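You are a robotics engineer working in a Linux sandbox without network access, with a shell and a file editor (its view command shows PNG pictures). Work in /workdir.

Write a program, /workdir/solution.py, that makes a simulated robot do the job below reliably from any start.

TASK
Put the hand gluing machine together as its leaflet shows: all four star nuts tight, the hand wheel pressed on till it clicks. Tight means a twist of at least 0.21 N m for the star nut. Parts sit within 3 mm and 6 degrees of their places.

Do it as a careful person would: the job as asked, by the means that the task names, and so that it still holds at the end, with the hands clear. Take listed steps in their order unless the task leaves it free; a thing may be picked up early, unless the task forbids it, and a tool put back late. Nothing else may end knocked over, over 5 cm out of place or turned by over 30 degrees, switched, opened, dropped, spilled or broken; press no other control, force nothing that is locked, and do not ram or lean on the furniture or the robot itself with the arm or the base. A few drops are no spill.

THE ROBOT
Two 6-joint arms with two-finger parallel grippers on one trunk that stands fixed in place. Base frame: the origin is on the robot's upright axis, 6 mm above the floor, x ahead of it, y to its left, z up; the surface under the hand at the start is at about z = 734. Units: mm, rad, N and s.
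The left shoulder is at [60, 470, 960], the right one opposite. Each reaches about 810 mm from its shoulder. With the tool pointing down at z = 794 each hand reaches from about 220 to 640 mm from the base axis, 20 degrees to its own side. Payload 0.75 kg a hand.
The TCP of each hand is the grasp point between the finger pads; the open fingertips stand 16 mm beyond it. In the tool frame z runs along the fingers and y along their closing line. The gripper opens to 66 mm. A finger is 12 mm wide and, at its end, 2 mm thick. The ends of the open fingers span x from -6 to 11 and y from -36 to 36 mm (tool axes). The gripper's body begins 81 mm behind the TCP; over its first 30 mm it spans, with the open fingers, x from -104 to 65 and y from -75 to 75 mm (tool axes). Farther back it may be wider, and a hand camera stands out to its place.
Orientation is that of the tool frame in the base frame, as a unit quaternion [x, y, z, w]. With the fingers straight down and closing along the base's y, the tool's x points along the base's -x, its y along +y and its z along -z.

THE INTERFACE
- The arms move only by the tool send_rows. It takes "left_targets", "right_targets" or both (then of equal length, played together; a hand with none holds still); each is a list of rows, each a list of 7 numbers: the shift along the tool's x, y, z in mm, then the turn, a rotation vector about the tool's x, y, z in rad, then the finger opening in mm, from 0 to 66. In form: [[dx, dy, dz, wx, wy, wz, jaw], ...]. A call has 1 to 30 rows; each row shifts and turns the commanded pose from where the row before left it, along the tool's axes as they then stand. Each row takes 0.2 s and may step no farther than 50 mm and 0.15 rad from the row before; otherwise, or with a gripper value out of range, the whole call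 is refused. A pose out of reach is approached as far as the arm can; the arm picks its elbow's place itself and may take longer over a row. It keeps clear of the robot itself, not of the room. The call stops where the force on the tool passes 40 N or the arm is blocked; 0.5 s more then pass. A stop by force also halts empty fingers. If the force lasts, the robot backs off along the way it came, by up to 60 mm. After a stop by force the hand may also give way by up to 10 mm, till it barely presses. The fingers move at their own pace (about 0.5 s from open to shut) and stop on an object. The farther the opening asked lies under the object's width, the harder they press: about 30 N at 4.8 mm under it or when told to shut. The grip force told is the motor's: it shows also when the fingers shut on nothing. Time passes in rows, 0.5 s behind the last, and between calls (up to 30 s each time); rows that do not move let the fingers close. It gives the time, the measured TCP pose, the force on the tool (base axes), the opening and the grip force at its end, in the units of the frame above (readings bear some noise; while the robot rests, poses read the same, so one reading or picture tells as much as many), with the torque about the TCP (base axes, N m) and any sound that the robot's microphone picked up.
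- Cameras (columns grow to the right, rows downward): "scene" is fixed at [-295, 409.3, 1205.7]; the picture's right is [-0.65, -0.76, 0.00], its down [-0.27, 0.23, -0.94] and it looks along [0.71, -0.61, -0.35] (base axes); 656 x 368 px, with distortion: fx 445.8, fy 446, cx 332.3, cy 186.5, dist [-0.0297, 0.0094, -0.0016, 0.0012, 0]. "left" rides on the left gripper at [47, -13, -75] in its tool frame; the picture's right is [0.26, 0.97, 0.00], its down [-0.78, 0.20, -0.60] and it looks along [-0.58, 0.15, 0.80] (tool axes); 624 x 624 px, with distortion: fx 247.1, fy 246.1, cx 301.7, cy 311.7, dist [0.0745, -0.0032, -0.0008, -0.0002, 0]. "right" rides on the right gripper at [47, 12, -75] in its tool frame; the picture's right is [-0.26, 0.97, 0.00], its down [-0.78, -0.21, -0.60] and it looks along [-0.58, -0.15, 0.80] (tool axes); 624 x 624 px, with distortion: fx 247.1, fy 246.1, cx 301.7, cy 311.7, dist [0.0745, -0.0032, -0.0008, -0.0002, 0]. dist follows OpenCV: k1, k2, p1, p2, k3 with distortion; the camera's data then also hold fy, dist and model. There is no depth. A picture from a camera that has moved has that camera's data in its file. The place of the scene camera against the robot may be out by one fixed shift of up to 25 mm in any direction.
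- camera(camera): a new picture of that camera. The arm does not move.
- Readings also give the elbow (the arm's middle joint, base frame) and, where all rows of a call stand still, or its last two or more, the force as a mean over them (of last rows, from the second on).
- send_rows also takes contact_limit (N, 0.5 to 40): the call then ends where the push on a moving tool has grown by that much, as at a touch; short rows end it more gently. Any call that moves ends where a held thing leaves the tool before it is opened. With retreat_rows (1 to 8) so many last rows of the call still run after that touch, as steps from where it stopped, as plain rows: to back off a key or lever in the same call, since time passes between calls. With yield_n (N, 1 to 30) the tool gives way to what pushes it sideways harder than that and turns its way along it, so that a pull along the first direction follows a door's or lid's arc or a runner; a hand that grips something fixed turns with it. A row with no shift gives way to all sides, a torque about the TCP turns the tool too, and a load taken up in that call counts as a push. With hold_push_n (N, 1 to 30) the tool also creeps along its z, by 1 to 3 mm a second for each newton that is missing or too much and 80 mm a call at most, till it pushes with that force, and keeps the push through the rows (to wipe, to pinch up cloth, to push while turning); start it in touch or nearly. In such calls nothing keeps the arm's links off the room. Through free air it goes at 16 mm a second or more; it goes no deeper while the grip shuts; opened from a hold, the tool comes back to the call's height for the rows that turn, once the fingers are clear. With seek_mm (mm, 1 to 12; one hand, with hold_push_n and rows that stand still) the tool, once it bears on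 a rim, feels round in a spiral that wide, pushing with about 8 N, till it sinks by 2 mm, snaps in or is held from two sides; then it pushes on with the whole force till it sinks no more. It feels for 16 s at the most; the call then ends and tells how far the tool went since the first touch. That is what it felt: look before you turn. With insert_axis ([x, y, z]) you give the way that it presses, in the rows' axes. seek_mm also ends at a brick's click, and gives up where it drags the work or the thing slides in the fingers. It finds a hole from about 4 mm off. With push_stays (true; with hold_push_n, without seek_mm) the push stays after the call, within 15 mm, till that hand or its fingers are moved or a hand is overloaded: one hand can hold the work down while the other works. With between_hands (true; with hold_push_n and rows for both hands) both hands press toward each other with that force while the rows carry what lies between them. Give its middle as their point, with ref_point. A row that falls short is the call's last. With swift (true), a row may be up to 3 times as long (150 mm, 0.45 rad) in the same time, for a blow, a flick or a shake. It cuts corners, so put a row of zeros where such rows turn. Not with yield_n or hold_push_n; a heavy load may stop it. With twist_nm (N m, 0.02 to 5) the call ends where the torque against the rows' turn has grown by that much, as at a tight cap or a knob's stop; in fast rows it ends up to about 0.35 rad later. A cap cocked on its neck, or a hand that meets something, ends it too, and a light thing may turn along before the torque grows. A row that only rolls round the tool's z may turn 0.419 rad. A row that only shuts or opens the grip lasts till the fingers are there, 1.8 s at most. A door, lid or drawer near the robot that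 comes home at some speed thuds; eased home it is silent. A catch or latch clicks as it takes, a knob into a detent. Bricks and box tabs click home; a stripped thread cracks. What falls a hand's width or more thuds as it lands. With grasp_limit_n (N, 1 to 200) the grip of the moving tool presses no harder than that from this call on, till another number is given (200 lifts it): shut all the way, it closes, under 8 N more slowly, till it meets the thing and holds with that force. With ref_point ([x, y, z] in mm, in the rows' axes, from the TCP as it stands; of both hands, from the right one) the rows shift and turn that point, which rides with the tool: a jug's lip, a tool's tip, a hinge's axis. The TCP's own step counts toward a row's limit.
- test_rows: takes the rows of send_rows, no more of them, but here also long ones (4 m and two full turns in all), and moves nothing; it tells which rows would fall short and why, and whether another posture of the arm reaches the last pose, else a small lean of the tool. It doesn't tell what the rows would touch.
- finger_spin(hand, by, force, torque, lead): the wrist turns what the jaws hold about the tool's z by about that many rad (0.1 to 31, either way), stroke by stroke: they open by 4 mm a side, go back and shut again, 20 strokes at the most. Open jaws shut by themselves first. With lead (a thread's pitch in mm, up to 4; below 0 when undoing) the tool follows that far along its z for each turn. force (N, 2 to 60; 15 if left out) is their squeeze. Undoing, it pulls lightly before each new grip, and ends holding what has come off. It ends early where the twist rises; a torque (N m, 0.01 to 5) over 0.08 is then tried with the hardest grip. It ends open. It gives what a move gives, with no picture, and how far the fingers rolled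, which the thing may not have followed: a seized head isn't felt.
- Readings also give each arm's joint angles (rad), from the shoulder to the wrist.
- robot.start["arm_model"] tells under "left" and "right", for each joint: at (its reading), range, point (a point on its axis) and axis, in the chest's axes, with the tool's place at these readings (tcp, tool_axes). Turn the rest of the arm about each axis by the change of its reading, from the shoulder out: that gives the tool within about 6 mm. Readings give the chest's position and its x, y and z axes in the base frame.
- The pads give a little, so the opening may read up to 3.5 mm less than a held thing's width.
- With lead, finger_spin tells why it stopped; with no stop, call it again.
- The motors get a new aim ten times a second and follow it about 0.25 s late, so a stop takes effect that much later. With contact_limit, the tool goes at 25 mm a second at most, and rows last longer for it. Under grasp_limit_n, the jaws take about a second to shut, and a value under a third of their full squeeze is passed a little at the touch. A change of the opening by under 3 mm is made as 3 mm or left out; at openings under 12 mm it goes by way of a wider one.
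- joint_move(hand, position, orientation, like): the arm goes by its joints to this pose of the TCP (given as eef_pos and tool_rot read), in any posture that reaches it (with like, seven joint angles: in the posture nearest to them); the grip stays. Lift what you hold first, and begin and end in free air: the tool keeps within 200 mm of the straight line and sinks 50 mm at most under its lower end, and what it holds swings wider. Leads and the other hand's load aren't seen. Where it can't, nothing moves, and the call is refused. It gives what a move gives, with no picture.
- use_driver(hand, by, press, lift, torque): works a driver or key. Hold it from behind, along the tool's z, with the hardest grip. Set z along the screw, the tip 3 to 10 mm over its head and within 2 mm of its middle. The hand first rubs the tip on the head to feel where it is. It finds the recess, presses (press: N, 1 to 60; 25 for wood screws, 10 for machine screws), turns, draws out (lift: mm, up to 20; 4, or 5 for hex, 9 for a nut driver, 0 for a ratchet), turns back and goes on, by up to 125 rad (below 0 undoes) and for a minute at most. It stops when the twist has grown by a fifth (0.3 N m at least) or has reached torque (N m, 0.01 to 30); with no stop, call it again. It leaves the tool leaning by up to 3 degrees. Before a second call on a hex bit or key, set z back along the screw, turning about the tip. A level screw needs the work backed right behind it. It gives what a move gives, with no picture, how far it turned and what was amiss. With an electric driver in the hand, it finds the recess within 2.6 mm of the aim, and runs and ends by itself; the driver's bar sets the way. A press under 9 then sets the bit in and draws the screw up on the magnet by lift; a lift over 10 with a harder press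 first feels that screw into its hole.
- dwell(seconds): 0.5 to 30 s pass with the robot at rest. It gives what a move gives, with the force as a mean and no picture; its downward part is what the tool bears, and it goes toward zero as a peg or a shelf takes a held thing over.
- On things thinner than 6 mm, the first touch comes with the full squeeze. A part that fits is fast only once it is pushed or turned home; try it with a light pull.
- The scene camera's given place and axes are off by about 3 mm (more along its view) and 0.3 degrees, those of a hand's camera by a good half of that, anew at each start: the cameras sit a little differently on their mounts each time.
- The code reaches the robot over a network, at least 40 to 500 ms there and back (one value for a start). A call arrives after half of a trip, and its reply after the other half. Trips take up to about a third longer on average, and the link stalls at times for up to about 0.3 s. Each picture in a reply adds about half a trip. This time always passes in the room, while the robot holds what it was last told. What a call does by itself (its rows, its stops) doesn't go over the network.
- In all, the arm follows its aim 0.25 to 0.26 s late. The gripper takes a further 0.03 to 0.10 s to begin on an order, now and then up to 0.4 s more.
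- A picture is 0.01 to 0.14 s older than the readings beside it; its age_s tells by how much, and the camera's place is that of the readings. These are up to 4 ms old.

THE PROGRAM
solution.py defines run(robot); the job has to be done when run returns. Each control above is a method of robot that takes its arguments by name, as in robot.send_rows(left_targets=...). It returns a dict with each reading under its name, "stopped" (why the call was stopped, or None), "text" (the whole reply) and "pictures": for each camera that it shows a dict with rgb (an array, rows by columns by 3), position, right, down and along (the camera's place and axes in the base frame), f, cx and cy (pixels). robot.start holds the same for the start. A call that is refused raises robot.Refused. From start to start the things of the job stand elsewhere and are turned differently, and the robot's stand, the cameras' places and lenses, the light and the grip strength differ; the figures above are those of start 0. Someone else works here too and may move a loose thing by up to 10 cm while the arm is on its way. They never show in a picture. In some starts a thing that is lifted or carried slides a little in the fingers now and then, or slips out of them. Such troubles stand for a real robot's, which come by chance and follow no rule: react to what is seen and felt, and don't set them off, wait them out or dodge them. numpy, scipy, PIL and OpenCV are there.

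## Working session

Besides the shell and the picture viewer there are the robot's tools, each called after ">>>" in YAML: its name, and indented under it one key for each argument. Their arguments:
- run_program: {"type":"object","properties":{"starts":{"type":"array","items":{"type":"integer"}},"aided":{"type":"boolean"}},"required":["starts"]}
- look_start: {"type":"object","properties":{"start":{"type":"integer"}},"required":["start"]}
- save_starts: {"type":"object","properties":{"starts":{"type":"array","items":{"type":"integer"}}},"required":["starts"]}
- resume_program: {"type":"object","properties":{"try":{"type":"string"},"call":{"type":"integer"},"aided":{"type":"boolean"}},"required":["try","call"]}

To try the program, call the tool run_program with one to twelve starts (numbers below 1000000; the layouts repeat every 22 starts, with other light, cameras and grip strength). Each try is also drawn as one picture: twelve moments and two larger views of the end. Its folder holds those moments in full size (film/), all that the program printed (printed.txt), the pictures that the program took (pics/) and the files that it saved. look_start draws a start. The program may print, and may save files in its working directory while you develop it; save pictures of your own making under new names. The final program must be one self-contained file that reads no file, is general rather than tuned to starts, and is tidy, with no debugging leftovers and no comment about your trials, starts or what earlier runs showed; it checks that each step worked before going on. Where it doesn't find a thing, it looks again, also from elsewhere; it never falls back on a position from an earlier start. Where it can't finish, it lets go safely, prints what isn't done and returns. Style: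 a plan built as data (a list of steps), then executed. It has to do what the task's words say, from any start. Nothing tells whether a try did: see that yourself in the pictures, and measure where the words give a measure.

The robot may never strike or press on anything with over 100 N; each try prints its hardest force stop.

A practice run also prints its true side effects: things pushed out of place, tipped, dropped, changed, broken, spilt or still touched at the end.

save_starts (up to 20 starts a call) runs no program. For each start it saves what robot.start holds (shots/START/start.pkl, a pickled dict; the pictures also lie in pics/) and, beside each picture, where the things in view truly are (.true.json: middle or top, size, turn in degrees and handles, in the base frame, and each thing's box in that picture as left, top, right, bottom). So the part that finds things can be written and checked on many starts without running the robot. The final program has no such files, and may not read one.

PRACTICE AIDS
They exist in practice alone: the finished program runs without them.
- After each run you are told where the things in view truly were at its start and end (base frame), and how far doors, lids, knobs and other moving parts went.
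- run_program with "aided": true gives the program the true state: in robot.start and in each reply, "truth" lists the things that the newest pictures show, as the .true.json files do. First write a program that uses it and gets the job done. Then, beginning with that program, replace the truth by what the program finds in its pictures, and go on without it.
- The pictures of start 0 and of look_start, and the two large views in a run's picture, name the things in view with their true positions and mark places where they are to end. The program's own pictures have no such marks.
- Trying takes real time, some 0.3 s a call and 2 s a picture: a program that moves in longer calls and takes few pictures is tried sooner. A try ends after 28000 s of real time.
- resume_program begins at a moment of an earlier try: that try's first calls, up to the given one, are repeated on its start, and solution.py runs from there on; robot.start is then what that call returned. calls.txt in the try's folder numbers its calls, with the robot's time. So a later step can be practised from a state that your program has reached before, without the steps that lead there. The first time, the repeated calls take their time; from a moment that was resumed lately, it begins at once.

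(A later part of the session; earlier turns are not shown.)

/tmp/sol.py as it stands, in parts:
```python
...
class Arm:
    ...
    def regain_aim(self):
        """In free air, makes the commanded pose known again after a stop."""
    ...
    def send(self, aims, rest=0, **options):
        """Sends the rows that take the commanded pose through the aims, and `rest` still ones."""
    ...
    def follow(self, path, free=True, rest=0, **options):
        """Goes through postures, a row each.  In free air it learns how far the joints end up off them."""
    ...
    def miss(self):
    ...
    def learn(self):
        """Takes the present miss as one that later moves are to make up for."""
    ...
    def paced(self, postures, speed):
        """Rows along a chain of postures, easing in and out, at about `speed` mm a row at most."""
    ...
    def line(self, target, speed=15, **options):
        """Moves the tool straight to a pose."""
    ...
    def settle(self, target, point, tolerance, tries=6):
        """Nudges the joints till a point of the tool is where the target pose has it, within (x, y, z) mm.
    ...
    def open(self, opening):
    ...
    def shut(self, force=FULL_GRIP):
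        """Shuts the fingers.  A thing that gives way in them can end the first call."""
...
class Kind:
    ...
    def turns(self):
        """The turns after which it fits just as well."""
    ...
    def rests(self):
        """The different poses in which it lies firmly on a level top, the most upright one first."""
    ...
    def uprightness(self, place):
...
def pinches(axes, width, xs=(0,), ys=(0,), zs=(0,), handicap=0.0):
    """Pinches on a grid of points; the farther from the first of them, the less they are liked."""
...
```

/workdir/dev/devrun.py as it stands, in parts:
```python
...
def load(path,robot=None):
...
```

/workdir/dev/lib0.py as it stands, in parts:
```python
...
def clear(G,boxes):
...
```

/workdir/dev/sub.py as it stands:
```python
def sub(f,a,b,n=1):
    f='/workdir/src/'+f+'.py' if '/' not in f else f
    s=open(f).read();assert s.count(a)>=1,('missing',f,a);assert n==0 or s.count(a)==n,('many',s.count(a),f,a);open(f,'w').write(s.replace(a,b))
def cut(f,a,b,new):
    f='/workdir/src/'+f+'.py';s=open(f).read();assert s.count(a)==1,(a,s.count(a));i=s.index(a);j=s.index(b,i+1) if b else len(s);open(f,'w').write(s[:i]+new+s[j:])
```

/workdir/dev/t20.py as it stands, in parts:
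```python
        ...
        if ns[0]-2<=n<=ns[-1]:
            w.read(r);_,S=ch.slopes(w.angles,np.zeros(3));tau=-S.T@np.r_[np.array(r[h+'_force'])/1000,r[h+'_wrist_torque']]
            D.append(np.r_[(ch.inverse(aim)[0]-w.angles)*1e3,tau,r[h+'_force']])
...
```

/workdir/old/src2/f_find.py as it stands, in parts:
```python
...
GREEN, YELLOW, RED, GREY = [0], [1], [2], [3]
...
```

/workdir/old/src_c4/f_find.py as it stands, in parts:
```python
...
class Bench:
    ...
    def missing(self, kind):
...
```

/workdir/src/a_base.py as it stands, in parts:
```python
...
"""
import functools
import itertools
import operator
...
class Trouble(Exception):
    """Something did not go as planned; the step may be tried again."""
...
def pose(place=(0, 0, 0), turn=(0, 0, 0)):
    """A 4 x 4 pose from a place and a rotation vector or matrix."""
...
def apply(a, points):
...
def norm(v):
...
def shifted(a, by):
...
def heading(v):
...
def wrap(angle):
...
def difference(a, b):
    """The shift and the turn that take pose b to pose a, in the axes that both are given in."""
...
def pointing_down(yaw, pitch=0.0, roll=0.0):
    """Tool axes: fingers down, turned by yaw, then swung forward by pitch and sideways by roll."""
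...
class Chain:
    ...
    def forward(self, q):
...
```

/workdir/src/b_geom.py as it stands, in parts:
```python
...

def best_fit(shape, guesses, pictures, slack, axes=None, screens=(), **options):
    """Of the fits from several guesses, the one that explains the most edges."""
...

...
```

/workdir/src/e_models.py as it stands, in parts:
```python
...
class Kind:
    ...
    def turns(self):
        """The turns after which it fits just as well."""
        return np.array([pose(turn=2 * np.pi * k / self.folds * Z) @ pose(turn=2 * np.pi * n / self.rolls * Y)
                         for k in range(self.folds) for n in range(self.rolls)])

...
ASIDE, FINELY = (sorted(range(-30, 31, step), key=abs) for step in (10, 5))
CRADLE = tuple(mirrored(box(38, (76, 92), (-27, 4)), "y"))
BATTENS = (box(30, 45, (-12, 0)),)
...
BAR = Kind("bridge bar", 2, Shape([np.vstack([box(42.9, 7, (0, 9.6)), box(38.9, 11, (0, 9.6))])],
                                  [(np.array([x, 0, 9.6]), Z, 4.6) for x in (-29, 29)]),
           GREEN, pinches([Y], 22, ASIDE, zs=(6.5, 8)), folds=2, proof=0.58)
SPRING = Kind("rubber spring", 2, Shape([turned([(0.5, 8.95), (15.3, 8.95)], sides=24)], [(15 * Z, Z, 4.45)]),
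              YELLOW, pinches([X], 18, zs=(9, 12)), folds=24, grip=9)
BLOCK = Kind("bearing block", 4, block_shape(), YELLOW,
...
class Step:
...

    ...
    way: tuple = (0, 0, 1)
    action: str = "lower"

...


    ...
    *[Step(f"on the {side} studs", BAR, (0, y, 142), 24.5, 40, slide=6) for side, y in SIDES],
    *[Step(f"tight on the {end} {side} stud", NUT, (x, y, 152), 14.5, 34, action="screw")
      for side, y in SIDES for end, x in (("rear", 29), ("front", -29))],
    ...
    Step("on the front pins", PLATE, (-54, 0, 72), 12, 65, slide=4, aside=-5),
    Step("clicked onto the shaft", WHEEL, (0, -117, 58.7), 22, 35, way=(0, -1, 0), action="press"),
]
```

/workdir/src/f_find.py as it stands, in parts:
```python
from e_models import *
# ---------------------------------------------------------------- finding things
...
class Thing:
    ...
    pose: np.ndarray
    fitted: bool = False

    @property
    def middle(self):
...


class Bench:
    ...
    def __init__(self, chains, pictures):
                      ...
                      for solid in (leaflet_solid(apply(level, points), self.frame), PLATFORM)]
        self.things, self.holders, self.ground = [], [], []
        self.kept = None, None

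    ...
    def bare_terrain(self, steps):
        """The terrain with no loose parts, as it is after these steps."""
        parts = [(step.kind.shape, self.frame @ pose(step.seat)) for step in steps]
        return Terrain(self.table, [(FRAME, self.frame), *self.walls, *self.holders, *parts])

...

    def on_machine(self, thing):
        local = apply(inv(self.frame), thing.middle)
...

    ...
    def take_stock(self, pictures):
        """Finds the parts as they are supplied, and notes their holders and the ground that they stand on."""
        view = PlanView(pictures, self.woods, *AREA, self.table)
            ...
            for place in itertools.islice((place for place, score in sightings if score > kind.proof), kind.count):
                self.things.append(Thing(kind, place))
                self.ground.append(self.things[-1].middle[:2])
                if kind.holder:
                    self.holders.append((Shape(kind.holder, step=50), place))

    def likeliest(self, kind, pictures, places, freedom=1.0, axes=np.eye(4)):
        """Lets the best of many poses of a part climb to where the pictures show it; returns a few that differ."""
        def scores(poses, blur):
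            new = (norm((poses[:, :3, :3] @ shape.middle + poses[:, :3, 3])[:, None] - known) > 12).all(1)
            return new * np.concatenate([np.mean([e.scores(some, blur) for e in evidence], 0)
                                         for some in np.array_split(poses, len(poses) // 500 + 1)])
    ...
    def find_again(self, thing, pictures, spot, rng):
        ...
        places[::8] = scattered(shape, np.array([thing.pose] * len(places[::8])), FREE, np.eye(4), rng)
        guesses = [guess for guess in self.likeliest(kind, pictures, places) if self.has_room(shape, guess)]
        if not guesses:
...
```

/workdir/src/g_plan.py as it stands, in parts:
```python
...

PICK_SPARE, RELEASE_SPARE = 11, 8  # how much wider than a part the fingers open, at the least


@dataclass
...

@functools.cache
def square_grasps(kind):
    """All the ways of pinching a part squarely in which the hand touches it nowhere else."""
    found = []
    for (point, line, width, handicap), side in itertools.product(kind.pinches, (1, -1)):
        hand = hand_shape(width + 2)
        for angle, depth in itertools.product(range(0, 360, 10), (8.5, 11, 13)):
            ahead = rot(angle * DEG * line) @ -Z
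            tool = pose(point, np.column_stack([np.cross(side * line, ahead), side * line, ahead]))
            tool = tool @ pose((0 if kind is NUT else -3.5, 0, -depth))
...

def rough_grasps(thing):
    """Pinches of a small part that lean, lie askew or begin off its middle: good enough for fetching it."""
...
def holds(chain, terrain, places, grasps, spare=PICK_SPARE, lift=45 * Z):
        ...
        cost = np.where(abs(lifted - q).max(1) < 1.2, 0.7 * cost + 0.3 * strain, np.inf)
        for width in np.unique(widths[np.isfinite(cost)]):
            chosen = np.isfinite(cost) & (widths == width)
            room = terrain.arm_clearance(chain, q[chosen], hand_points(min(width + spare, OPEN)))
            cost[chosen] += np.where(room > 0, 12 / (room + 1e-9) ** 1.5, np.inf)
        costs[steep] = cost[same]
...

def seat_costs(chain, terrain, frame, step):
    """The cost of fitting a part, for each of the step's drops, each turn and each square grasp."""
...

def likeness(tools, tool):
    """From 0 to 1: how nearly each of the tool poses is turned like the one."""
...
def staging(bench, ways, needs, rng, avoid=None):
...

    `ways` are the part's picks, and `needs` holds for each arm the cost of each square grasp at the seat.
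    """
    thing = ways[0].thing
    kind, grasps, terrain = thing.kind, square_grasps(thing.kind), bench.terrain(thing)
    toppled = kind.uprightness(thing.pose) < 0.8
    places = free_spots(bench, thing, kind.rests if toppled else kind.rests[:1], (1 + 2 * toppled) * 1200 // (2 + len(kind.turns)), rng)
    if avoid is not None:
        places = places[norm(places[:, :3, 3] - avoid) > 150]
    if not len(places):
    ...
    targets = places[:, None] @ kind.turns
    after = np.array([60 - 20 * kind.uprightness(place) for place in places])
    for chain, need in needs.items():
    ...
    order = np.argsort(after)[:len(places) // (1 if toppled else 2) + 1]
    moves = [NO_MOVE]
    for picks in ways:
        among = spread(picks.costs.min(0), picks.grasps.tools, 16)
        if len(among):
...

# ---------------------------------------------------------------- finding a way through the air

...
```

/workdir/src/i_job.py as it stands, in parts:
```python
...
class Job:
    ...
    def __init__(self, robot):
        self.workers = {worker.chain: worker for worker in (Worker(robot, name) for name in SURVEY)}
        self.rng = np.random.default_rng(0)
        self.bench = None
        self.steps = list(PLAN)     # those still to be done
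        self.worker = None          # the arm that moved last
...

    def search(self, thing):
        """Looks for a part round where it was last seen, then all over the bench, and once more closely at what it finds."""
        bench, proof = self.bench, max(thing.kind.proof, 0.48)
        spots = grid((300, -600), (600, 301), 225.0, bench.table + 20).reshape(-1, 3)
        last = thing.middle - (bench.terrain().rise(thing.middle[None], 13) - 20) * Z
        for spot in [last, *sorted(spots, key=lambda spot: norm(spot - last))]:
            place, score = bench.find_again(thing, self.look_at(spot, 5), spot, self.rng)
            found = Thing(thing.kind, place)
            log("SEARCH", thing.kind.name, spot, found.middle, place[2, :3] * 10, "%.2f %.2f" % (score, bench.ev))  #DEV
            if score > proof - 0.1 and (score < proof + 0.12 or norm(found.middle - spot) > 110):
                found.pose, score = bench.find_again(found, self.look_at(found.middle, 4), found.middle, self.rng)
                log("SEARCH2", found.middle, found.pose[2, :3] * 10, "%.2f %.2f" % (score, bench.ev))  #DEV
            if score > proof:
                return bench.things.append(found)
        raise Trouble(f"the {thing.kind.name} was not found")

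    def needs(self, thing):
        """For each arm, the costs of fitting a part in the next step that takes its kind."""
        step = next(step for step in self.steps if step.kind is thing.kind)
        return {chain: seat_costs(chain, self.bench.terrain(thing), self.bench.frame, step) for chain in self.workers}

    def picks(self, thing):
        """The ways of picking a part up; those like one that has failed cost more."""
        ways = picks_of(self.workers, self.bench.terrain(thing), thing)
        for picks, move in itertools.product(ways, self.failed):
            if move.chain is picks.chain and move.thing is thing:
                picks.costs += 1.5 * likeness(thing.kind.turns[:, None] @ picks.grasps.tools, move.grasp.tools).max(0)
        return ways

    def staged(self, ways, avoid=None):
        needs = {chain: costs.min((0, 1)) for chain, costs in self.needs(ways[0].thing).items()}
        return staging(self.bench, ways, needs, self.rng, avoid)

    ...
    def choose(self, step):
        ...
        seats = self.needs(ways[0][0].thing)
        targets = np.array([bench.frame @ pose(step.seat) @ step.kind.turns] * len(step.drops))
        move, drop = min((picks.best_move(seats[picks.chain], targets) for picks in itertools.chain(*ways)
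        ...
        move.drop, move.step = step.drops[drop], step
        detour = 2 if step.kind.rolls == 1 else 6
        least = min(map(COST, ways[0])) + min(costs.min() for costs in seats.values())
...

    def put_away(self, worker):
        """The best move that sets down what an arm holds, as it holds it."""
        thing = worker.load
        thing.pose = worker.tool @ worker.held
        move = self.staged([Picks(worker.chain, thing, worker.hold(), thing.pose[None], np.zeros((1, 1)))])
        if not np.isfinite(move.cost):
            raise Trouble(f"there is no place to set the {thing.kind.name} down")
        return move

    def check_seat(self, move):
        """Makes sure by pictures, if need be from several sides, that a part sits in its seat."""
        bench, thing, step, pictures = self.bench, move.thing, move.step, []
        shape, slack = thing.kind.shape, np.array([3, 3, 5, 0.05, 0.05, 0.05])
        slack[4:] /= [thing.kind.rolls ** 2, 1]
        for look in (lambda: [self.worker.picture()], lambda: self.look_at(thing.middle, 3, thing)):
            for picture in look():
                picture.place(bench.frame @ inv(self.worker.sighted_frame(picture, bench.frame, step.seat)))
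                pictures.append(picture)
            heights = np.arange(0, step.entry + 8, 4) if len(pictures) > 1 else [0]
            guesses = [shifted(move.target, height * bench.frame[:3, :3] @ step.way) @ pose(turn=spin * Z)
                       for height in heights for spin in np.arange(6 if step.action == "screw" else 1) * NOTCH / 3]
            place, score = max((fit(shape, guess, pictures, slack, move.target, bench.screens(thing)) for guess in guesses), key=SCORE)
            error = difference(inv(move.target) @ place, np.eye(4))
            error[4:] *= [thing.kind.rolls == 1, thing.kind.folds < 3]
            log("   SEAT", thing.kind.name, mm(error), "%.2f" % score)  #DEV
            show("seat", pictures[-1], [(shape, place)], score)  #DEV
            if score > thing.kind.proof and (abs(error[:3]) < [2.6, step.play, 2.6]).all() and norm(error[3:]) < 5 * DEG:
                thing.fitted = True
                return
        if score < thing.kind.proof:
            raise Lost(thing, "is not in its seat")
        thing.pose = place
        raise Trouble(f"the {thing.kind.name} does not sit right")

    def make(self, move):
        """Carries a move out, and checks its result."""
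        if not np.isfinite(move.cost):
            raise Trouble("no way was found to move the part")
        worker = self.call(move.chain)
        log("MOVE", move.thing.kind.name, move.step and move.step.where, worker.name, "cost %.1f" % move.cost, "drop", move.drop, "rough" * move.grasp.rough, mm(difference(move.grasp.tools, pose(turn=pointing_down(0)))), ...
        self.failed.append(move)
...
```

```bash
cd /workdir/dev; cat > /workdir/src/h_work.py <<'EOF'
from g_plan import *
# ---------------------------------------------------------------- handling parts

def show(*a):  #DEV
    for f in SHOW: f(*a)  #DEV
SHOW = []  #DEV
def mm(v): return v * [1, 1, 1, 1 / DEG, 1 / DEG, 1 / DEG]  #DEV
PADS = np.array([3.5, 0, 9])                        # the middle of the finger pads, in the tool's axes
SNUG = np.array([2, 0.7, 2, 0.015, 0.06, 0.015])    # the slack in the pose of a part that is pinched squarely,
SLID = np.array([7, 0.7, 7, 0.02, 0.35, 0.02])      # of one that has slid in the fingers,
ASKEW = np.array([6, 2, 6, 0.3, 0.3, 0.4])          # and of one that is held anyhow
LEAD = 0.2                  # how far a nut sinks per rad
NOTCH = np.pi / NUT.folds   # the turn after which the fingers fit a nut again
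TIGHT = 0.39                # the twist, as read with the wrist's friction, that leaves a nut well over 0.21 N m


class Worker(Arm):
    """An arm that picks parts up, measures them in its fingers, puts them in place and drives them home."""

    def __init__(self, robot, name):
        super().__init__(robot, name)
        self.bench = None
        self.load = None        # the part in the fingers,
        self.held = np.eye(4)   # its pose in the tool's axes,
        self.hold_width = 0.0   # and the opening at which it was last seen there
        self.way_out = []       # at a seat, the load's poses from that seat back into free air

    def travel(self, tool):
        """Takes the hand, with what it holds, over everything to a pose."""
        points = hand_points(max(self.width, self.opening) + 3)
        if self.load:
            points = np.vstack([points, apply(self.held, thinned(self.load.kind.shape.cloud, 8))])
        goal, room = self.chain.inverse(tool)
        if room < -0.2:
            raise Trouble(f"the {self.name} arm does not reach")
        if abs(goal - self.goal).max() > 0.02:
            across, down = route(self.chain, self.bench.terrain(), self.goal, goal, points)
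            self.regain_aim()
            self.follow(self.paced(across, 38), rest=1)
            if len(down) > 1:
                self.follow(self.paced(down, 22), rest=1)

    def relax(self, rest=0):
        """Stops pressing on whatever the hand touches."""
        with contextlib.suppress(Stopped):
            self.follow([self.angles], free=False, rest=rest)

    def rise(self, height):
        self.follow(self.paced([self.angles, raised(self.chain, self.angles, height, leaning=True)], 12))

    def hold(self):
        """The present hold on the part, as the only one of a set of grasps."""
        return Grasps(inv(self.held)[None], np.array([self.width]), np.zeros(1))

    def holding(self):
        """Whether the fingers still have their load: they have hardly moved, or nothing else is near them."""
        alone = self.bench.terrain().clearance(self.tool[None], hand_points(self.width))[0] >= 8
        return self.width > min(self.hold_width / 2, 2) and (alone or abs(self.width - self.hold_width) < 3)

    def height(self, target, way):
        return (apply(self.tool, self.held[:3, 3]) - target[:3, 3]) @ way

    def measure(self, thing, pictures):
        """Refines the pose of a loose part."""
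        shape = thing.kind.shape
        slack = np.array([6, 6, 2, 0.01, 0.01, 0.15])
        place, score = fit(shape, thing.pose, pictures, slack, screens=self.bench.screens(thing), reach=4)
        log("   measure", thing.kind.name, mm(difference(place, thing.pose)), "%.2f" % score)  #DEV
        show("measure", pictures[-1], [(shape, place)], score)  #DEV
        if score < thing.kind.proof:
            raise self.bench.lose(thing, "is not where it was")
        thing.pose = place

    def measure_load(self, picture, slack=SLID):
        """Finds the pose of the part in the fingers, also where it has slid; returns whether it was seen."""
        kind, axes, screens = self.load.kind, picture.tool @ pose(PADS), self.bench.screens()
        shape, prior = kind.shape, picture.tool @ self.held
        guesses = scattered(shape, np.array([prior] * 3000), slack, axes, np.random.default_rng(0))
        guesses = [prior, *guesses[:5], *self.bench.likeliest(kind, [picture], guesses, slack / np.repeat([7, 0.35], 3), axes)[:5]]
        fits = [fit(shape, prior, [picture], SNUG, axes, screens), best_fit(shape, guesses, [picture], slack, axes, screens, prior=prior)]
        snug, slid = (support(shape, found, [picture], screens) for found in fits)
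        place, score = fits[int(slid > 1.12 * snug and fits[1][1] > fits[0][1] + 0.02)]
        log("   in hand", mm(difference(inv(picture.tool) @ place, self.held)), "%.2f" % score, "WIDE %.2f" % fits[0][1] if score != fits[0][1] else "")  #DEV
        show("inhand", picture, [(shape, place)], score)  #DEV
        if score < 0.6:
            self.send([], 2)
        if not self.holding():
            raise Trouble(f"the {kind.name} has slipped out of the fingers")
        if score > 0.42:
            self.held, self.hold_width = inv(picture.tool) @ place, self.width
        return score > 0.42

    def sighted_frame(self, picture, frame, point):
        """The machine's frame as this arm sees it from near a point of it."""
        screens = self.bench.screens()[1:] + ([(self.load.kind.shape, picture.tool @ self.held)] if self.load else [])
        slack = np.array([3, 3, 3, 0.005, 0.005, 0.005])
        place, score = fit(FRAME, frame, [picture], slack, frame @ pose(point), screens)
        log("   frame", mm(difference(inv(frame) @ place @ pose(point), pose(point))), "%.2f" % score)  #DEV
        show("frame", picture, [(FRAME, place)] + screens[-1:], score)  #DEV
        return place if score > 0.3 else frame

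    def close_in(self, move):
        """Brings the open fingers round a part under the camera's eye."""
        thing, grasp, width = move.thing, move.grasp.tools, move.grasp.widths
        thing.pose = move.origin
        tool = thing.pose @ grasp
        roomy = self.bench.terrain(thing).clearance(tool[None], hand_points(width + 18))[0] >= 5
        self.opening = min(width + (18 if roomy and abs(tool[2, 1]) < 0.1 else PICK_SPARE), OPEN)
        rim = apply(thing.pose, thing.kind.shape.corners)[:, 2].max() - apply(tool, hand_points(self.opening))[:, 2].min()
        above = (min(rim, 25) + 4) * Z
        self.travel(shifted(tool, above + 20 * Z))
        pictures = [self.picture()]
        self.measure(thing, pictures)
        self.line(shifted(thing.pose @ grasp, above))
        self.measure(thing, pictures + [self.picture()])
        tool = thing.pose @ grasp
        self.settle(shifted(tool, above), PADS, (1.5, 1.5, 3))
        self.line(tool, 10)
        self.settle(tool, PADS, (1, 1, 1.2), 3)

    def pick(self, move):
        """Pinches a part and lifts it clear."""
        thing, grasp = move.thing, move.grasp
        self.close_in(move)
        slip = difference(inv(thing.pose @ grasp.tools) @ self.tool, np.eye(4))
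        self.shut(thing.kind.grip)
        log("   gripped", self.width, grasp.widths, mm(slip))  #DEV
        if not (self.width > 4 if grasp.rough else max(grasp.widths - 4.5, 1) < self.width < grasp.widths + 3):
            raise self.bench.lose(thing, "was missed by the fingers")
        self.bench.things.remove(thing)
        self.load, self.hold_width, thing.clicked, self.sounds = thing, self.width, False, ""
        self.held = inv(grasp.tools @ pose(slip[:3] * [1, 0, 1], slip[3:] * Y))
        if grasp.rough:
            self.held = shifted(self.held, -Y * apply(self.held, thing.kind.shape.middle) * (thing.kind is not BAR))
        self.line(shifted(self.tool, 35 * Z), 10)
        self.measure_load(self.picture(), ASKEW if grasp.rough else SLID)

    def let_go(self, place, spare, height):
        """Leaves the held part at a pose, and lifts the hand."""
        self.load.pose = place
        self.bench.things.append(self.load)
        self.load, self.way_out = None, []
        self.relax()
        self.open(self.width + spare)
        self.rise(height)

    def back_off(self):
        """After trouble, frees the hand and lifts it."""
        self.relax(rest=3)
        way_out, self.way_out = self.way_out, []
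        if self.load and not self.holding():
            self.load.pose = way_out[0] if way_out else self.tool @ self.held
            self.bench.missing.append(self.load)
            self.load = None
        if not self.load and not self.opening:
            self.open(self.width + PICK_SPARE)
        for place in way_out[1:] if self.load else ():
            self.line(place @ inv(self.held), 8, free=False)
        self.rise(30)

    def advance(self, target, way, speed=5):
        """Moves the held part to a pose against `way`; returns by how much something keeps it back."""
        self.line(target @ inv(self.held), speed, free=False)
        lag = self.miss()[:3] @ way
        if lag < 2:
            self.learn()
        return lag

    def set_down(self, move):
        """Sets the held part down on the bench."""
        thing = self.load
        self.travel(shifted(move.target, 35 * Z) @ inv(self.held))
        self.measure_load(self.picture())
        above = shifted(move.target, 6 * Z) @ inv(self.held)
        self.line(above)
        self.settle(above, self.held[:3, 3], (2, 2, 2))
        for depth in (1, 4, 7):
            if self.advance(shifted(move.target, -depth * Z), Z) > 1.5:
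                break
        self.let_go(shifted(move.target, difference(self.tool @ self.held, move.target)[:3] * [1, 1, 0]), PICK_SPARE + 3, 45)
        self.measure(thing, [self.picture()])

    def line_up(self, move):
        """Brings the held part just before the mouth of its seat; returns the seat as seen from this arm."""
        frame, step = self.bench.frame, move.step
        seat, way, aside = inv(frame) @ move.target, np.array(step.way), step.aside * X
        stops = [step.start * way + aside, (step.entry + 12) * way + aside, (step.entry + 4) * way]
        self.travel(frame @ shifted(seat, stops[0]) @ inv(self.held))
        for ahead in (stops, []):
            picture = self.picture()
            if not (self.measure_load(picture) and self.can_place(move)):
                raise Trouble(f"the {step.kind.name} has slid too far in the fingers")
            frame = self.sighted_frame(picture, frame, step.seat + step.entry * way)
            self.way_out = [frame @ shifted(seat, stop) for stop in (step.short * way, *stops[::-1])]
            for stop in ahead:
                self.line(frame @ shifted(seat, stop) @ inv(self.held), 12)
        return frame @ seat

    def can_place(self, move):
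        """Whether the hand, holding the part as it does now, still has reach and room to put it in its place."""
        slide = norm(apply(self.held @ move.grasp.tools, HAND_CORNERS) - HAND_CORNERS).max()
        last = shifted(move.target, move.drop * (self.bench.way(move.step) if move.step else Z))[None]
        return slide < 9 or holds(self.chain, self.bench.terrain(), last, self.hold(), RELEASE_SPARE, Z).min() < move.cost + 4

    def insert(self, target, step, end):
        """Feeds the held part in till it is `end` short of the target, feeling round for the way where it sticks."""
        def height():
            return self.height(target, way)

        way = self.bench.way(step)
        across = np.linalg.svd(way[None])[2][1:]
        for n, radius in enumerate([0, *np.linspace(1.2, 3.5, 11)]):
            nudged = shifted(target, radius * np.array([np.cos(2.4 * n), np.sin(2.4 * n)]) @ across)
            if height() > step.entry - 3.5:
                poised = shifted(nudged, np.clip(height(), step.entry + 2, step.entry + 5) * way)
                self.settle(poised @ inv(self.held), self.held[:3, 3], 0.6 + 1.4 * abs(way))
            lag, gain = 2 * (n > 0), np.inf
            for k in range(20):
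                if height() < end + 1.2 or (lag > 3.5 and gain < 1.5):
                    break
                before, stride = height(), 16 if k and lag < 2 else 7.5
                lag = self.advance(shifted(nudged, max(before - stride, end - 2.5) * way), way, stride / 2)
                gain = before - height()
                log("    insert %d" % n, "lag %.1f at %.1f" % (lag, height()), mm(difference(inv(target) @ self.tool @ self.held, np.eye(4))))  #DEV
            if height() < (end + 2.2 if n < 3 else max(end + 4, step.caught)):
                return
        raise Trouble(f"the {step.kind.name} stuck on its way in")

    def put_in(self, move):
        """Feeds the held part into its seat and lets go."""
        step, target = move.step, self.line_up(move)
        self.insert(target, step, move.drop)
        if step.play < 2:
            self.settle(shifted(target, (move.drop + 1) * Z) @ inv(self.held), self.held[:3, 3], (1.5, 0.7, 1.5), 3)
        self.listen(move.thing)
        self.let_go(shifted(move.target, step.short * self.bench.way(step)), move.grasp.widths - self.width + RELEASE_SPARE, 30)

    def screw(self, move):
        """Runs a nut down its stud, stroke by stroke, and tightens it."""
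        def posture(angle, height):
            return self.chain.inverse(shifted(seat, height * Z) @ pose(turn=-angle * Z) @ move.grasp.tools)[0]

        def stroke(first, last, height, sinking=0.0):
            shares = np.linspace(0, 1, int(abs(last - first) / 0.28) + 2)[1:]
            return [posture(first + share * (last - first), max(height - share * sinking, -1.5)) for share in shares]

        self.close_in(move)
        seat = pose(move.thing.pose[:3, 3] - move.drop * Z, heading(move.thing.pose[:3, 0]) * Z)
        first, last = self.sweep(posture, move.thing)
        angle, height, wanted = 0.0, move.drop, TIGHT
        while height > -move.step.short:
            self.shut(15 if height > 0 else FULL_GRIP)
            if self.width < move.grasp.widths - 6:
                raise Trouble("the fingers missed the star nut")
            before, turn, twist = self.tool, last - angle, 0.0
            try:
                self.follow(stroke(angle, last, height - 2, LEAD * turn), free=False, twist_nm=0.15)
            except Stopped:
                turn = wrap(-heading((self.tool @ inv(before))[:3, 0]) - 2.9) + 2.9
                twist = self.tighten(seat)
            log("   turn done %.1f h %.1f twist %.2f" % (turn, height, twist), self.reply[self.name + "_wrist_torque"], self.width)  #DEV
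            self.relax()
            self.open(TURNING_OPENING)
            if twist > wanted:
                move.thing.pose = move.target
                return self.rise(30)
            height, wanted = height - LEAD * max(turn, 1), wanted - 0.03 * (twist > 0.27)
            self.follow(stroke(angle + turn, first, max(height, 0.5)))
            self.settle(self.chain.forward(posture(first, max(height, 0.5))), inv(move.grasp.tools)[:3, 3], (1.6, 1.6, 2), 3)
            angle = first
        raise Trouble("the star nut did not come tight")

    def sweep(self, posture, nut):
        """The angles between which the hand can turn a nut, with room left at the end to tighten it."""
        angles = np.arange(-26, 27) * NOTCH / 2
        q = np.array([posture(angle, 2) for angle in angles])
        fine = np.isfinite(ease(self.chain, self.chain.forward(q), self.bench.table)[1])
        fine &= self.bench.terrain(nut).arm_clearance(self.chain, q, hand_points(TURNING_OPENING)) > 0
        fine[26] = True
        joined = fine[1:] & fine[:-1] & (abs(np.diff(q, axis=0)).max(1) < 0.8)
        back, forth = np.cumprod(joined[25::-1]).sum(), np.cumprod(joined[26:]).sum()
        log("   sweep", back, forth)  #DEV
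        if back // 2 * 2 + forth < 3:
            raise Trouble("the hand cannot turn the star nut")
        return -(back // 2) * NOTCH, (forth - 1) * NOTCH / 2

    def tighten(self, seat):
        """Twists the held nut on in small steps with the full grip; returns the twist that was reached."""
        self.shut()
        tool, axis, twists, reached = self.tool, pose(seat[:3, 3]), [0.0], 0.0
        with contextlib.suppress(Stopped):
            for angle in 0.035 * np.arange(1, 16):
                self.follow([self.chain.inverse(axis @ pose(turn=-angle * Z) @ inv(axis) @ tool)[0]], free=False)
                twists.append(self.reply[self.name + "_wrist_torque"][2])
                reached = max(reached, np.mean(twists[-2:]))
                log("   tighten %.2f twist %.2f lag %.0f" % (angle, twists[-1], self.miss()[5] * 1e3), self.width)  #DEV
                runs_free, slips = angle > 0.15 and max(twists) < 0.2, twists[-1] < reached - 0.12
                if reached > TIGHT or runs_free or slips or self.angles[5] * self.chain.sign > 2.99:
                    break
        return reached

    def listen(self, thing):
        """Notes whether a part has clicked home."""
        thing.clicked |= "snap" in self.sounds or "click" in self.sounds
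        self.sounds = ""

    def press(self, move):
        """Pushes the wheel along its shaft with the fingertips, harder and harder till it clicks."""
        thing, way = move.thing, self.bench.way(move.step)
        self.opening, self.sounds = move.grasp.widths, ""
        self.travel(shifted(move.origin, 14 * way) @ move.grasp.tools)
        tool = self.sighted_frame(self.picture(), self.bench.frame, move.step.seat) @ inv(self.bench.frame) @ move.target @ move.grasp.tools
        self.line(shifted(tool, (move.drop + 4) * way))
        self.settle(shifted(tool, (move.drop + 4) * way), PADS, (1.5, 1.5, 1.5), 3)
        with contextlib.suppress(Stopped):
            for depth in range(0, 56, 4):
                if thing.clicked or norm(difference(self.tool @ pose(PADS), tool @ pose(PADS))[:3] - move.drop / 2 * way) > 15:
                    break
                self.line(shifted(tool, -depth * way), 6, free=False)
                self.listen(thing)
                log("   press", depth, inv(self.bench.frame)[:3, :3] @ difference(self.tool @ pose(PADS), tool @ pose(PADS))[:3], self.reply[self.name + "_force"], thing.clicked)  #DEV
        self.relax()
        self.line(shifted(tool, (move.drop + 14) * way))
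        self.rise(35)
        if not thing.clicked:
            raise Trouble("the hand wheel did not click")
        thing.pose = move.target
EOF
cat > /tmp/e.py <<'EOF'
from sub import *
sub('a_base','import functools\n','import contextlib\nimport functools\n')
cut('b_geom','def best_fit(',None,'''def support(shape, found, pictures, screens):
    """How much speaks for a fitted pose and score: the more of the shape shows, the more a good score counts."""
    place, score = found
    return (score - 0.35) * sum(len(shown_edges(picture, shape, place, screens)[0]) for picture in pictures) ** 0.7


def best_fit(shape, guesses, pictures, slack, axes=None, screens=(), **options):
    """Of the fits from several guesses, the one with the most support."""
    fits = (fit(shape, guess, pictures, slack, axes, screens, **options) for guess in guesses)
    return max(fits, key=lambda found: support(shape, found, pictures, screens))
''')
# models
sub('e_models','''        return np.array([pose(turn=2 * np.pi * k / self.folds * Z) @ pose(turn=2 * np.pi * n / self.rolls * Y)
''','''        pivot = self.shape.middle * Z
        return np.array([pose(pivot, 2 * np.pi * k / self.folds * Z) @ pose(turn=2 * np.pi * n / self.rolls * Y) @ pose(-pivot)
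''')
sub('e_models','''CRADLE = tuple(mirrored(box(38, (76, 92), (-27, 4)), "y"))''','''CRADLE = (*mirrored(box(62, (76, 92), (-27, 4)), "y"), box(11, 78, (-27, -20)))''')
sub('e_models','''[(np.array([x, 0, 9.6]), Z, 4.6) for x in (-29, 29)]),
           GREEN, pinches([Y], 22, ASIDE, zs=(6.5, 8)), folds=2, proof=0.58)''','''[(np.array([x, 0, z]), way, 4.6) for x in (-29, 29) for z, way in ((0, -Z), (9.6, Z))]),
           GREEN, pinches([Y], 22, ASIDE, zs=(6.5, 8)), folds=2, rolls=2, proof=0.58)''')
sub('e_models','''[(15 * Z, Z, 4.45)]),
              YELLOW, pinches([X], 18, zs=(9, 12)), folds=24, grip=9)''','''[(0.8 * Z, -Z, 4.45), (15 * Z, Z, 4.45)]),
              YELLOW, pinches([X], 18, zs=(9, 12)), folds=24, rolls=2, grip=5)''')
cut('e_models','''    action: str = "lower"''','SIDES =','''    short: float = 0    # how far from its seat it stays till it is driven home
    drive: str = ""     # how it is driven home

    @property
    def drops(self):
        """The distances from the seat at which the hand may plan to let go."""
        return self.short + np.unique(np.linspace(0, self.slide, 2 + round(self.slide / 13)))

    @property
    def caught(self):
        """Within this distance of the seat the part is safely in its guide."""
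        return max(self.short + 4, min(self.entry - 10, 62))


''')
sub('e_models','14.5, 34, action="screw")','14.5, 34, short=8.6, drive="screw")')
sub('e_models','way=(0, -1, 0), action="press")','way=(0, -1, 0), short=4, drive="press")')
# bench
sub('f_find','''    fitted: bool = False
''','''    fitted: bool = False
    clicked: bool = False
''')
sub('f_find','self.things, self.holders, self.ground = [], [], []','self.things, self.missing, self.holders, self.ground = [], [], [], []')
sub('f_find','''    def on_machine(self, thing):''','''    def lose(self, thing, why):
        """Notes that a part has to be looked for; returns the trouble to raise."""
        self.things.remove(thing)
        self.missing.append(thing)
        return Trouble(f"the {thing.kind.name} {why}")

    def seat(self, step):
        return self.frame @ pose(step.seat)

    def way(self, step):
        return self.frame[:3, :3] @ step.way

    def misfit(self, thing, step):
        """How a part is shifted and turned against a step's seat, in the frame's axes."""
        errors = difference(inv(self.seat(step)) @ thing.pose @ step.kind.turns, np.eye(4))
        return errors[norm(errors[:, 3:]).argmin()] * [1, 1, 1, 1, step.kind.rolls < 3, step.kind.folds < 3]

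    def sits(self, thing, step, home):
        """Whether a part is in a step's seat; unless it is to be `home`, it may still have to be driven."""
        error, short = self.misfit(thing, step), step.caught if step.drive and not home else 0
        shift = error[:3] - np.clip(error[:3] @ step.way, 0, short) * np.array(step.way)
        return (abs(shift) < [2.6, step.play, 2.6]).all() and norm(error[3:]) < (5 + short / 2) * DEG

    def on_machine(self, thing):''')
sub('f_find','(step.kind.shape, self.frame @ pose(step.seat))','(step.kind.shape, self.seat(step))')
sub('f_find','''                self.things.append(Thing(kind, place))
                self.ground.append(self.things[-1].middle[:2])
                if kind.holder:
                    self.holders.append((Shape(kind.holder, step=50), place))
''','''                self.things.append(Thing(kind, place))
        self.note_supply()

    def note_supply(self):
        """Notes the parts' holders and the ground that they stand on.  The two rollers share one cradle."""
        self.ground, self.holders = [thing.middle[:2] for thing in self.things], []
        for thing in filter(lambda thing: thing.kind.holder, self.things):
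            held = [t.pose[:3, 3] for t in self.things if t is thing or t.kind.holder is thing.kind.holder is CRADLE]
            self.holders.append((Shape(thing.kind.holder, step=50), pose(np.mean(held, 0), thing.pose[:3, :3])))
''')
sub('f_find','"""Finds the parts as they are supplied, and notes their holders and the ground that they stand on."""','"""Finds the parts as they are supplied."""')
sub('f_find','''for guess in self.likeliest(kind, pictures, places) if self.has_room''','''for guess in [thing.pose, *self.likeliest(kind, pictures, places)] if self.has_room''')
# planning
sub('g_plan','''PICK_SPARE, RELEASE_SPARE = 11, 8  # how much wider than a part the fingers open, at the least
''','''PICK_SPARE, RELEASE_SPARE = 11, 8   # how much wider than a part the fingers open, at the least
TURNING_OPENING = 42                # how far they open to turn back round a nut
''')
sub('g_plan','''def rough_grasps(thing):''','''@functools.cache
def turning_grasps(kind):
    """The numbers of some square grasps with which a part can be turned from one way of lying to another."""
    grasps = square_grasps(kind)
    uses = sum(np.any([~grounded(rest @ turn @ grasps.tools, 0) for turn in kind.turns], axis=0) for rest in kind.rests)
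    return spread(np.where(uses > 1, grasps.handicaps - uses, np.inf), grasps.tools, 60)


def rough_grasps(thing):''')
sub('g_plan','''        for width in np.unique(widths[np.isfinite(cost)]):
            chosen = np.isfinite(cost) & (widths == width)
            room = terrain.arm_clearance(chain, q[chosen], hand_points(min(width + spare, OPEN)))
''','''        openings = np.minimum(widths + spare, OPEN)
        cost[grounded(tools, terrain.table + abs(tools[:, 2, 1:2]) * (openings[:, None] - 40) / 2)] = np.inf
        for opening in np.unique(openings[np.isfinite(cost)]):
            chosen = np.isfinite(cost) & (openings == opening)
            room = terrain.arm_clearance(chain, q[chosen], hand_points(opening))
''')
cut('g_plan','def seat_costs(','def likeness','''def seat_costs(chain, bench, thing, step):
    """The cost of putting a part in, for each of the step's drops, each turn and each square grasp."""
    seats, way = bench.seat(step) @ step.kind.turns, bench.way(step)
    return np.array([holds(chain, bench.terrain(thing), shifted(seats, drop * way), square_grasps(step.kind), RELEASE_SPARE,
                           (step.start - drop) * way) + 1.5 * (drop - step.short) / max(step.slide, 1) for drop in step.drops])


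def drives(chain, bench, thing, step):
    """The ways in which an arm can turn a nut on its stud, or set its fingertips against the wheel on its shaft."""
    seat, terrain = bench.seat(step), bench.terrain(thing)
    if step.drive == "screw":
        seats, grasps = pose(seat[:3, 3], heading(thing.pose[:3, 0]) * Z) @ NUT.turns, square_grasps(NUT)
        costs = holds(chain, terrain, shifted(seats, 2 * Z), grasps, TURNING_OPENING - grasps.widths[0])
        stroke = np.cumprod([np.roll(costs, n, axis=0) < costs + 4 for n in range(1, 7)], axis=0).sum(0)
        costs += np.array([np.inf, 4, 2.5, 1.5, 1, 0.5, 0])[stroke] + 0.6 * abs((grasps.tools @ [0, 0, 16, 1])[:, 2] - 5)
    else:
        tilts, sides = np.array(list(itertools.product(range(30, 81, 5), (90, -90)))).T
        tools = np.array([pose(-7 * Y, rot(tilt * DEG * X) @ pointing_down(side * DEG)) @ pose((-4.5, 0, -19))
                          for tilt, side in zip(tilts, sides)])
        seats, grasps = seat[None], Grasps(tools, np.full(len(tools), 18.0), abs(tilts - 55) / 10)
        costs = holds(chain, terrain, seats, grasps, 0, 25 * (bench.way(step) + Z)) + grasps.handicaps
    return Picks(chain, thing, grasps, seats, costs)


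''')
cut('g_plan','    toppled = kind.uprightness(thing.pose) < 0.8','    if avoid is','''    toppled = kind.uprightness(thing.pose) < 0.8
    count = (1 + toppled) * 1200 // (2 + max(kind.folds, kind.rolls))
    places = free_spots(bench, thing, kind.rests if toppled else kind.rests[:1], count, rng)
''')
cut('g_plan','    after = np.array([60 - 20','    moves = [NO_MOVE]','''    takes, values = [], []
    for chain, need in needs.items():
        need = need + grasps.handicaps
        among = spread(np.where(grounded(grasps.tools, kind.shape.low[2]), np.inf, need), grasps.tools, 12)
        among = np.union1d(among, turning_grasps(kind)) if toppled else among
        takes.append(holds(chain, terrain, targets, grasps[among], PICK_SPARE + 4).min(1))
        values.append(need[among])
    takes, values = np.hstack(takes), np.concatenate(values)
    after = np.array([80 - 20 * kind.uprightness(place) for place in places])
    for _ in range(1 + 3 * toppled):
        after = np.minimum(after, (takes + values).min(1, initial=np.inf))
        values = np.minimum(values, (takes + after[:, None]).min(0) + 4)
    order = np.argsort(after)[:len(places) // (1 if toppled else 2) + 1]
''')
sub('g_plan','picks.grasps.tools, 16)','picks.grasps.tools, 40 if toppled else 16)')
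sub('g_plan','''and `needs` holds for each arm the cost of each square grasp at the seat.
''','''and `needs` holds for each arm the cost of each square grasp at the seat.
    For a toppled part this may be the first of several moves that turn it upright.
''')
# job
cut('i_job','    def search(','    def staged','''    def search(self, thing):
        """Looks for a part round where it was last seen, then all over the bench, and once more closely at what it finds."""
        bench, proof = self.bench, max(thing.kind.proof, 0.48)
        spots = grid((300, -600), (600, 301), 225.0, bench.table + 20).reshape(-1, 3)
        last = thing.middle - max(bench.terrain().rise(thing.middle[None], 13)[0] - 20, 0) * Z
        for spot in [last, *sorted(spots, key=lambda spot: norm(spot - last))]:
            place, score = bench.find_again(thing, self.look_at(spot, 5), spot, self.rng)
            found = Thing(thing.kind, place, clicked=thing.clicked)
            log("SEARCH", thing.kind.name, spot, found.middle, place[2, :3] * 10, "%.2f %.2f" % (score, bench.ev))  #DEV
            if score > proof - 0.1 and (score < proof + 0.12 or norm(found.middle - spot) > 110):
                found.pose, score = bench.find_again(found, self.look_at(found.middle, 4), found.middle, self.rng)
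                log("SEARCH2", found.middle, found.pose[2, :3] * 10, "%.2f %.2f" % (score, bench.ev))  #DEV
            if score > proof:
                return found
        raise Trouble(f"the {thing.kind.name} was not found")

    def needs(self, thing):
        """For each arm, the costs of fitting a part in the next step that takes its kind."""
        step = next(step for step in self.steps if step.kind is thing.kind)
        return {chain: seat_costs(chain, self.bench, thing, step) for chain in self.workers}

    def wary(self, ways):
        """Makes those ways of taking hold of a part cost more that are like one that has failed."""
        for picks, move in itertools.product(ways, self.failed):
            if move.chain is picks.chain and move.thing is picks.thing:
                picks.costs += 1.5 * likeness(move.thing.kind.turns[:, None] @ picks.grasps.tools, move.grasp.tools).max(0)
        return ways

    def picks(self, thing):
        return self.wary(picks_of(self.workers, self.bench.terrain(thing), thing))

''')
sub('i_job','np.array([bench.frame @ pose(step.seat) @ step.kind.turns]','np.array([bench.seat(step) @ step.kind.turns]')
sub('i_job','2 if step.kind.rolls == 1 else 6','2 if step.kind.rolls < 3 else 6')
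cut('i_job','    def put_away(',None,'''    def put_away(self, worker):
        """Sets down what an arm holds, as it holds it."""
        thing = worker.load
        thing.pose = worker.tool @ worker.held
        picks = Picks(worker.chain, thing, worker.hold(), thing.pose[None], np.zeros((1, 1)))
        move = self.staged([picks])
        worker.set_down(feasible(move if np.isfinite(move.cost) else unloading(self.bench, picks, self.rng)))

    def make(self, move):
        """Picks a part up and puts it where the move says."""
        worker = self.call(move.chain)
        log("MOVE", move.thing.kind.name, move.step and move.step.where, worker.name, "cost %.1f" % move.cost, "drop", move.drop, "rough" * move.grasp.rough, mm(difference(move.grasp.tools, pose(turn=pointing_down(0)))), "t", worker.reply["t"])  #DEV
        self.failed.append(move)
        worker.pick(move)
        if move.grasp.rough or not worker.can_place(move):
            self.put_away(worker)
        elif move.step:
            worker.put_in(move)
        else:
            worker.set_down(move)
        self.failed.pop()

    def check_seat(self, thing, step, home):
        """Makes sure by pictures, if need be from several sides, that a part sits in its seat."""
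        bench, kind, expected, pictures = self.bench, thing.kind, thing.pose, []
        slack = np.array([3, 3, 5, 0.05, 0.05 if kind.rolls < 20 else 1e-4, 0.05])
        spins = [pose(turn=n * np.pi / 3 / len(kind.turns) * np.array(step.way)) for n in range(6 if step.drive else 1)]
        shifts = np.arange(0, step.entry + 8, 4) - bench.misfit(thing, step)[:3] @ step.way
        for look in (lambda: [self.worker.picture()], lambda: self.look_at(apply(expected, kind.shape.middle), 3, thing)):
            for picture in look():
                picture.place(bench.frame @ inv(self.worker.sighted_frame(picture, bench.frame, step.seat)))
                pictures.append(picture)
            guesses = [shifted(expected, shift * bench.way(step)) @ spin
                       for shift in (shifts if len(pictures) > 1 or step.drive else [0]) for spin in spins]
            thing.pose, score = best_fit(kind.shape, guesses, pictures, slack, expected, bench.screens(thing))
            log("   SEAT", kind.name, mm(bench.misfit(thing, step)), "%.2f" % score)  #DEV
            show("seat", pictures[-1], [(kind.shape, thing.pose)], score)  #DEV
            if score > kind.proof and bench.sits(thing, step, home):
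                return
        if score > kind.proof:
            raise Trouble(f"the {kind.name} does not sit right")
        thing.pose = expected
        raise bench.lose(thing, "is not in its seat")

    def drive_home(self, thing, step):
        """Screws or presses a part home that has been put in the mouth of its seat."""
        picks = min(self.wary([drives(chain, self.bench, thing, step) for chain in self.workers]), key=COST)
        seat, grasp = np.unravel_index(picks.costs.argmin(), picks.costs.shape)
        seat, height = picks.origins[seat], self.bench.misfit(thing, step)[:3] @ step.way
        move = Move(picks.cost, picks.chain, thing, picks.grasps[grasp], shifted(seat, height * self.bench.way(step)), seat, height, step)
        log("DRIVE", thing.kind.name, self.workers[move.chain].name, "cost %.1f" % move.cost, "drop %.1f" % move.drop, mm(difference(move.grasp.tools, pose(turn=pointing_down(0)))))  #DEV
        self.failed.append(feasible(move))
        getattr(self.call(move.chain), step.drive)(move)

    def progress(self, step):
        """Does the next thing that a step needs; returns whether the step is done."""
        bench = self.bench
        if not bench.loose(step.kind):
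            bench.things.append(self.search(Thing(step.kind, bench.frame)))
        snap(step)  #DEV
        for thing in bench.loose(step.kind):
            if bench.sits(thing, step, home=False):
                self.check_seat(thing, step, home=False)
                if step.drive:
                    self.drive_home(thing, step)
                    self.check_seat(thing, step, home=True)
                thing.pose, thing.fitted = bench.seat(step), True
                return True
        self.make(feasible(self.choose(step)))
        return False

    def recover(self):
        """Gets back to empty hands and known parts."""
        self.worker.back_off()
        if self.worker.load:
            self.worker.measure_load(self.worker.picture(), ASKEW)
            self.put_away(self.worker)
        while self.bench.missing:
            self.bench.things.append(self.search(self.bench.missing[0]))
            self.bench.missing.pop(0)

    def carry_out(self, step):
        """Makes moves till the step's part sits in its seat."""
        self.failed, troubles, troubled = [], 0, False
        for _ in range(40):
            try:
                if troubled:
                    self.recover()
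                    troubled = False
                if self.progress(step):
                    return
            except self.mishaps as trouble:
                print(f"{step.kind.name} {step.where}: {trouble}")
                log("TROUBLE", trouble); isinstance(trouble, Trouble) or __import__("traceback").print_exc()  #DEV
                troubles, troubled = troubles + 1, True
                if troubles > 9:
                    break
        raise Trouble("too many tries")

    def clear_away(self):
        """Lets go of anything that is still held, and takes both hands away from the work."""
        for worker in sorted(self.workers.values(), key=lambda worker: worker is not self.worker):
            for attempt in range(4):
                with contextlib.suppress(*self.mishaps):
                    if attempt or (self.steps and worker is self.worker):
                        worker.back_off()
                    if worker.load:
                        self.put_away(worker)
                    worker.travel(parked(worker.chain))
                    break


def run(robot):
    job = Job(robot)
    HOOK[0] = job  #DEV
    try:
        job.prepare()
        while job.steps:
            job.carry_out(job.steps[0])
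            job.steps.pop(0)
    except job.mishaps as trouble:
        print("Stopping:", trouble)
    if job.bench:
        job.clear_away()
    for step in job.steps:
        print(f"Not done: {step.kind.name} {step.where}")
    if not job.steps:
        print("The machine is put together.")
HOOK = [None, None]  #DEV
def snap(step): HOOK[1] and HOOK[1](step)  #DEV
''')
sub('i_job','''        self.rng = np.random.default_rng(0)
''','''        self.rng = np.random.default_rng(0)
        self.mishaps = Trouble, ValueError, robot.Refused
''')
sub('g_plan','''# ---------------------------------------------------------------- finding a way through the air''','''def unloading(bench, picks, rng):
    """The best move that lowers a held part to the bench with the fingers straight down, however it will then lie."""
    rest = pose(turn=pointing_down(0)) @ inv(picks.grasps.tools[0])
    rest = shifted(rest, max(18, -apply(rest, picks.thing.kind.shape.corners)[:, 2].min()) * Z)
    targets = free_spots(bench, picks.thing, [rest], 300, rng)[:, None]
    return picks.best_move(holds(picks.chain, bench.terrain(), targets, picks.grasps), targets)[0] if len(targets) else NO_MOVE


def feasible(move):
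    if not np.isfinite(move.cost):
        raise Trouble("no way was found to move the part")
    return move


# ---------------------------------------------------------------- finding a way through the air''')
EOF
PYTHONPATH=. python /tmp/e.py; cat bench.py
```

```text
from surv import *
from view import *
import f_find,pickle
from f_find import *
cv2.setNumThreads(1)
def bench(s,fresh=False):
    ch,P,T,pts=survey(s);f_find.calibrate=lambda c,p:pts
    B=Bench(list(ch.values()),P)
    if fresh: B.take_stock(P);pickle.dump(([(KINDS.index(t.kind),t.pose) for t in B.things],B.holders,B.ground),open(f'/workdir/dev/cal/b{s}.pkl','wb'))
    else:
        t,B.holders,B.ground=pickle.load(open(f'/workdir/dev/cal/b{s}.pkl','rb'));B.things=[Thing(KINDS[k],p) for k,p in t]
    return ch,P,B
if __name__=='__main__':
    for s in eval(sys.argv[1]):
        L=[];f_find.log=lambda *a:L.append(a);t=time.time();ch,P,B=bench(s,True)
        print(s,'%.0fs'%(time.time()-t),[k.name for k in KINDS if B.missing(k)],' '.join(k.name.split()[-1][:3]+':'+','.join(l[3][2:] for l in L if l[1]==k.name) for k in KINDS),'steel yaw %d'%next((heading(t.pose[:3,0])/DEG for t in B.things if t.kind is STEEL),999))
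```

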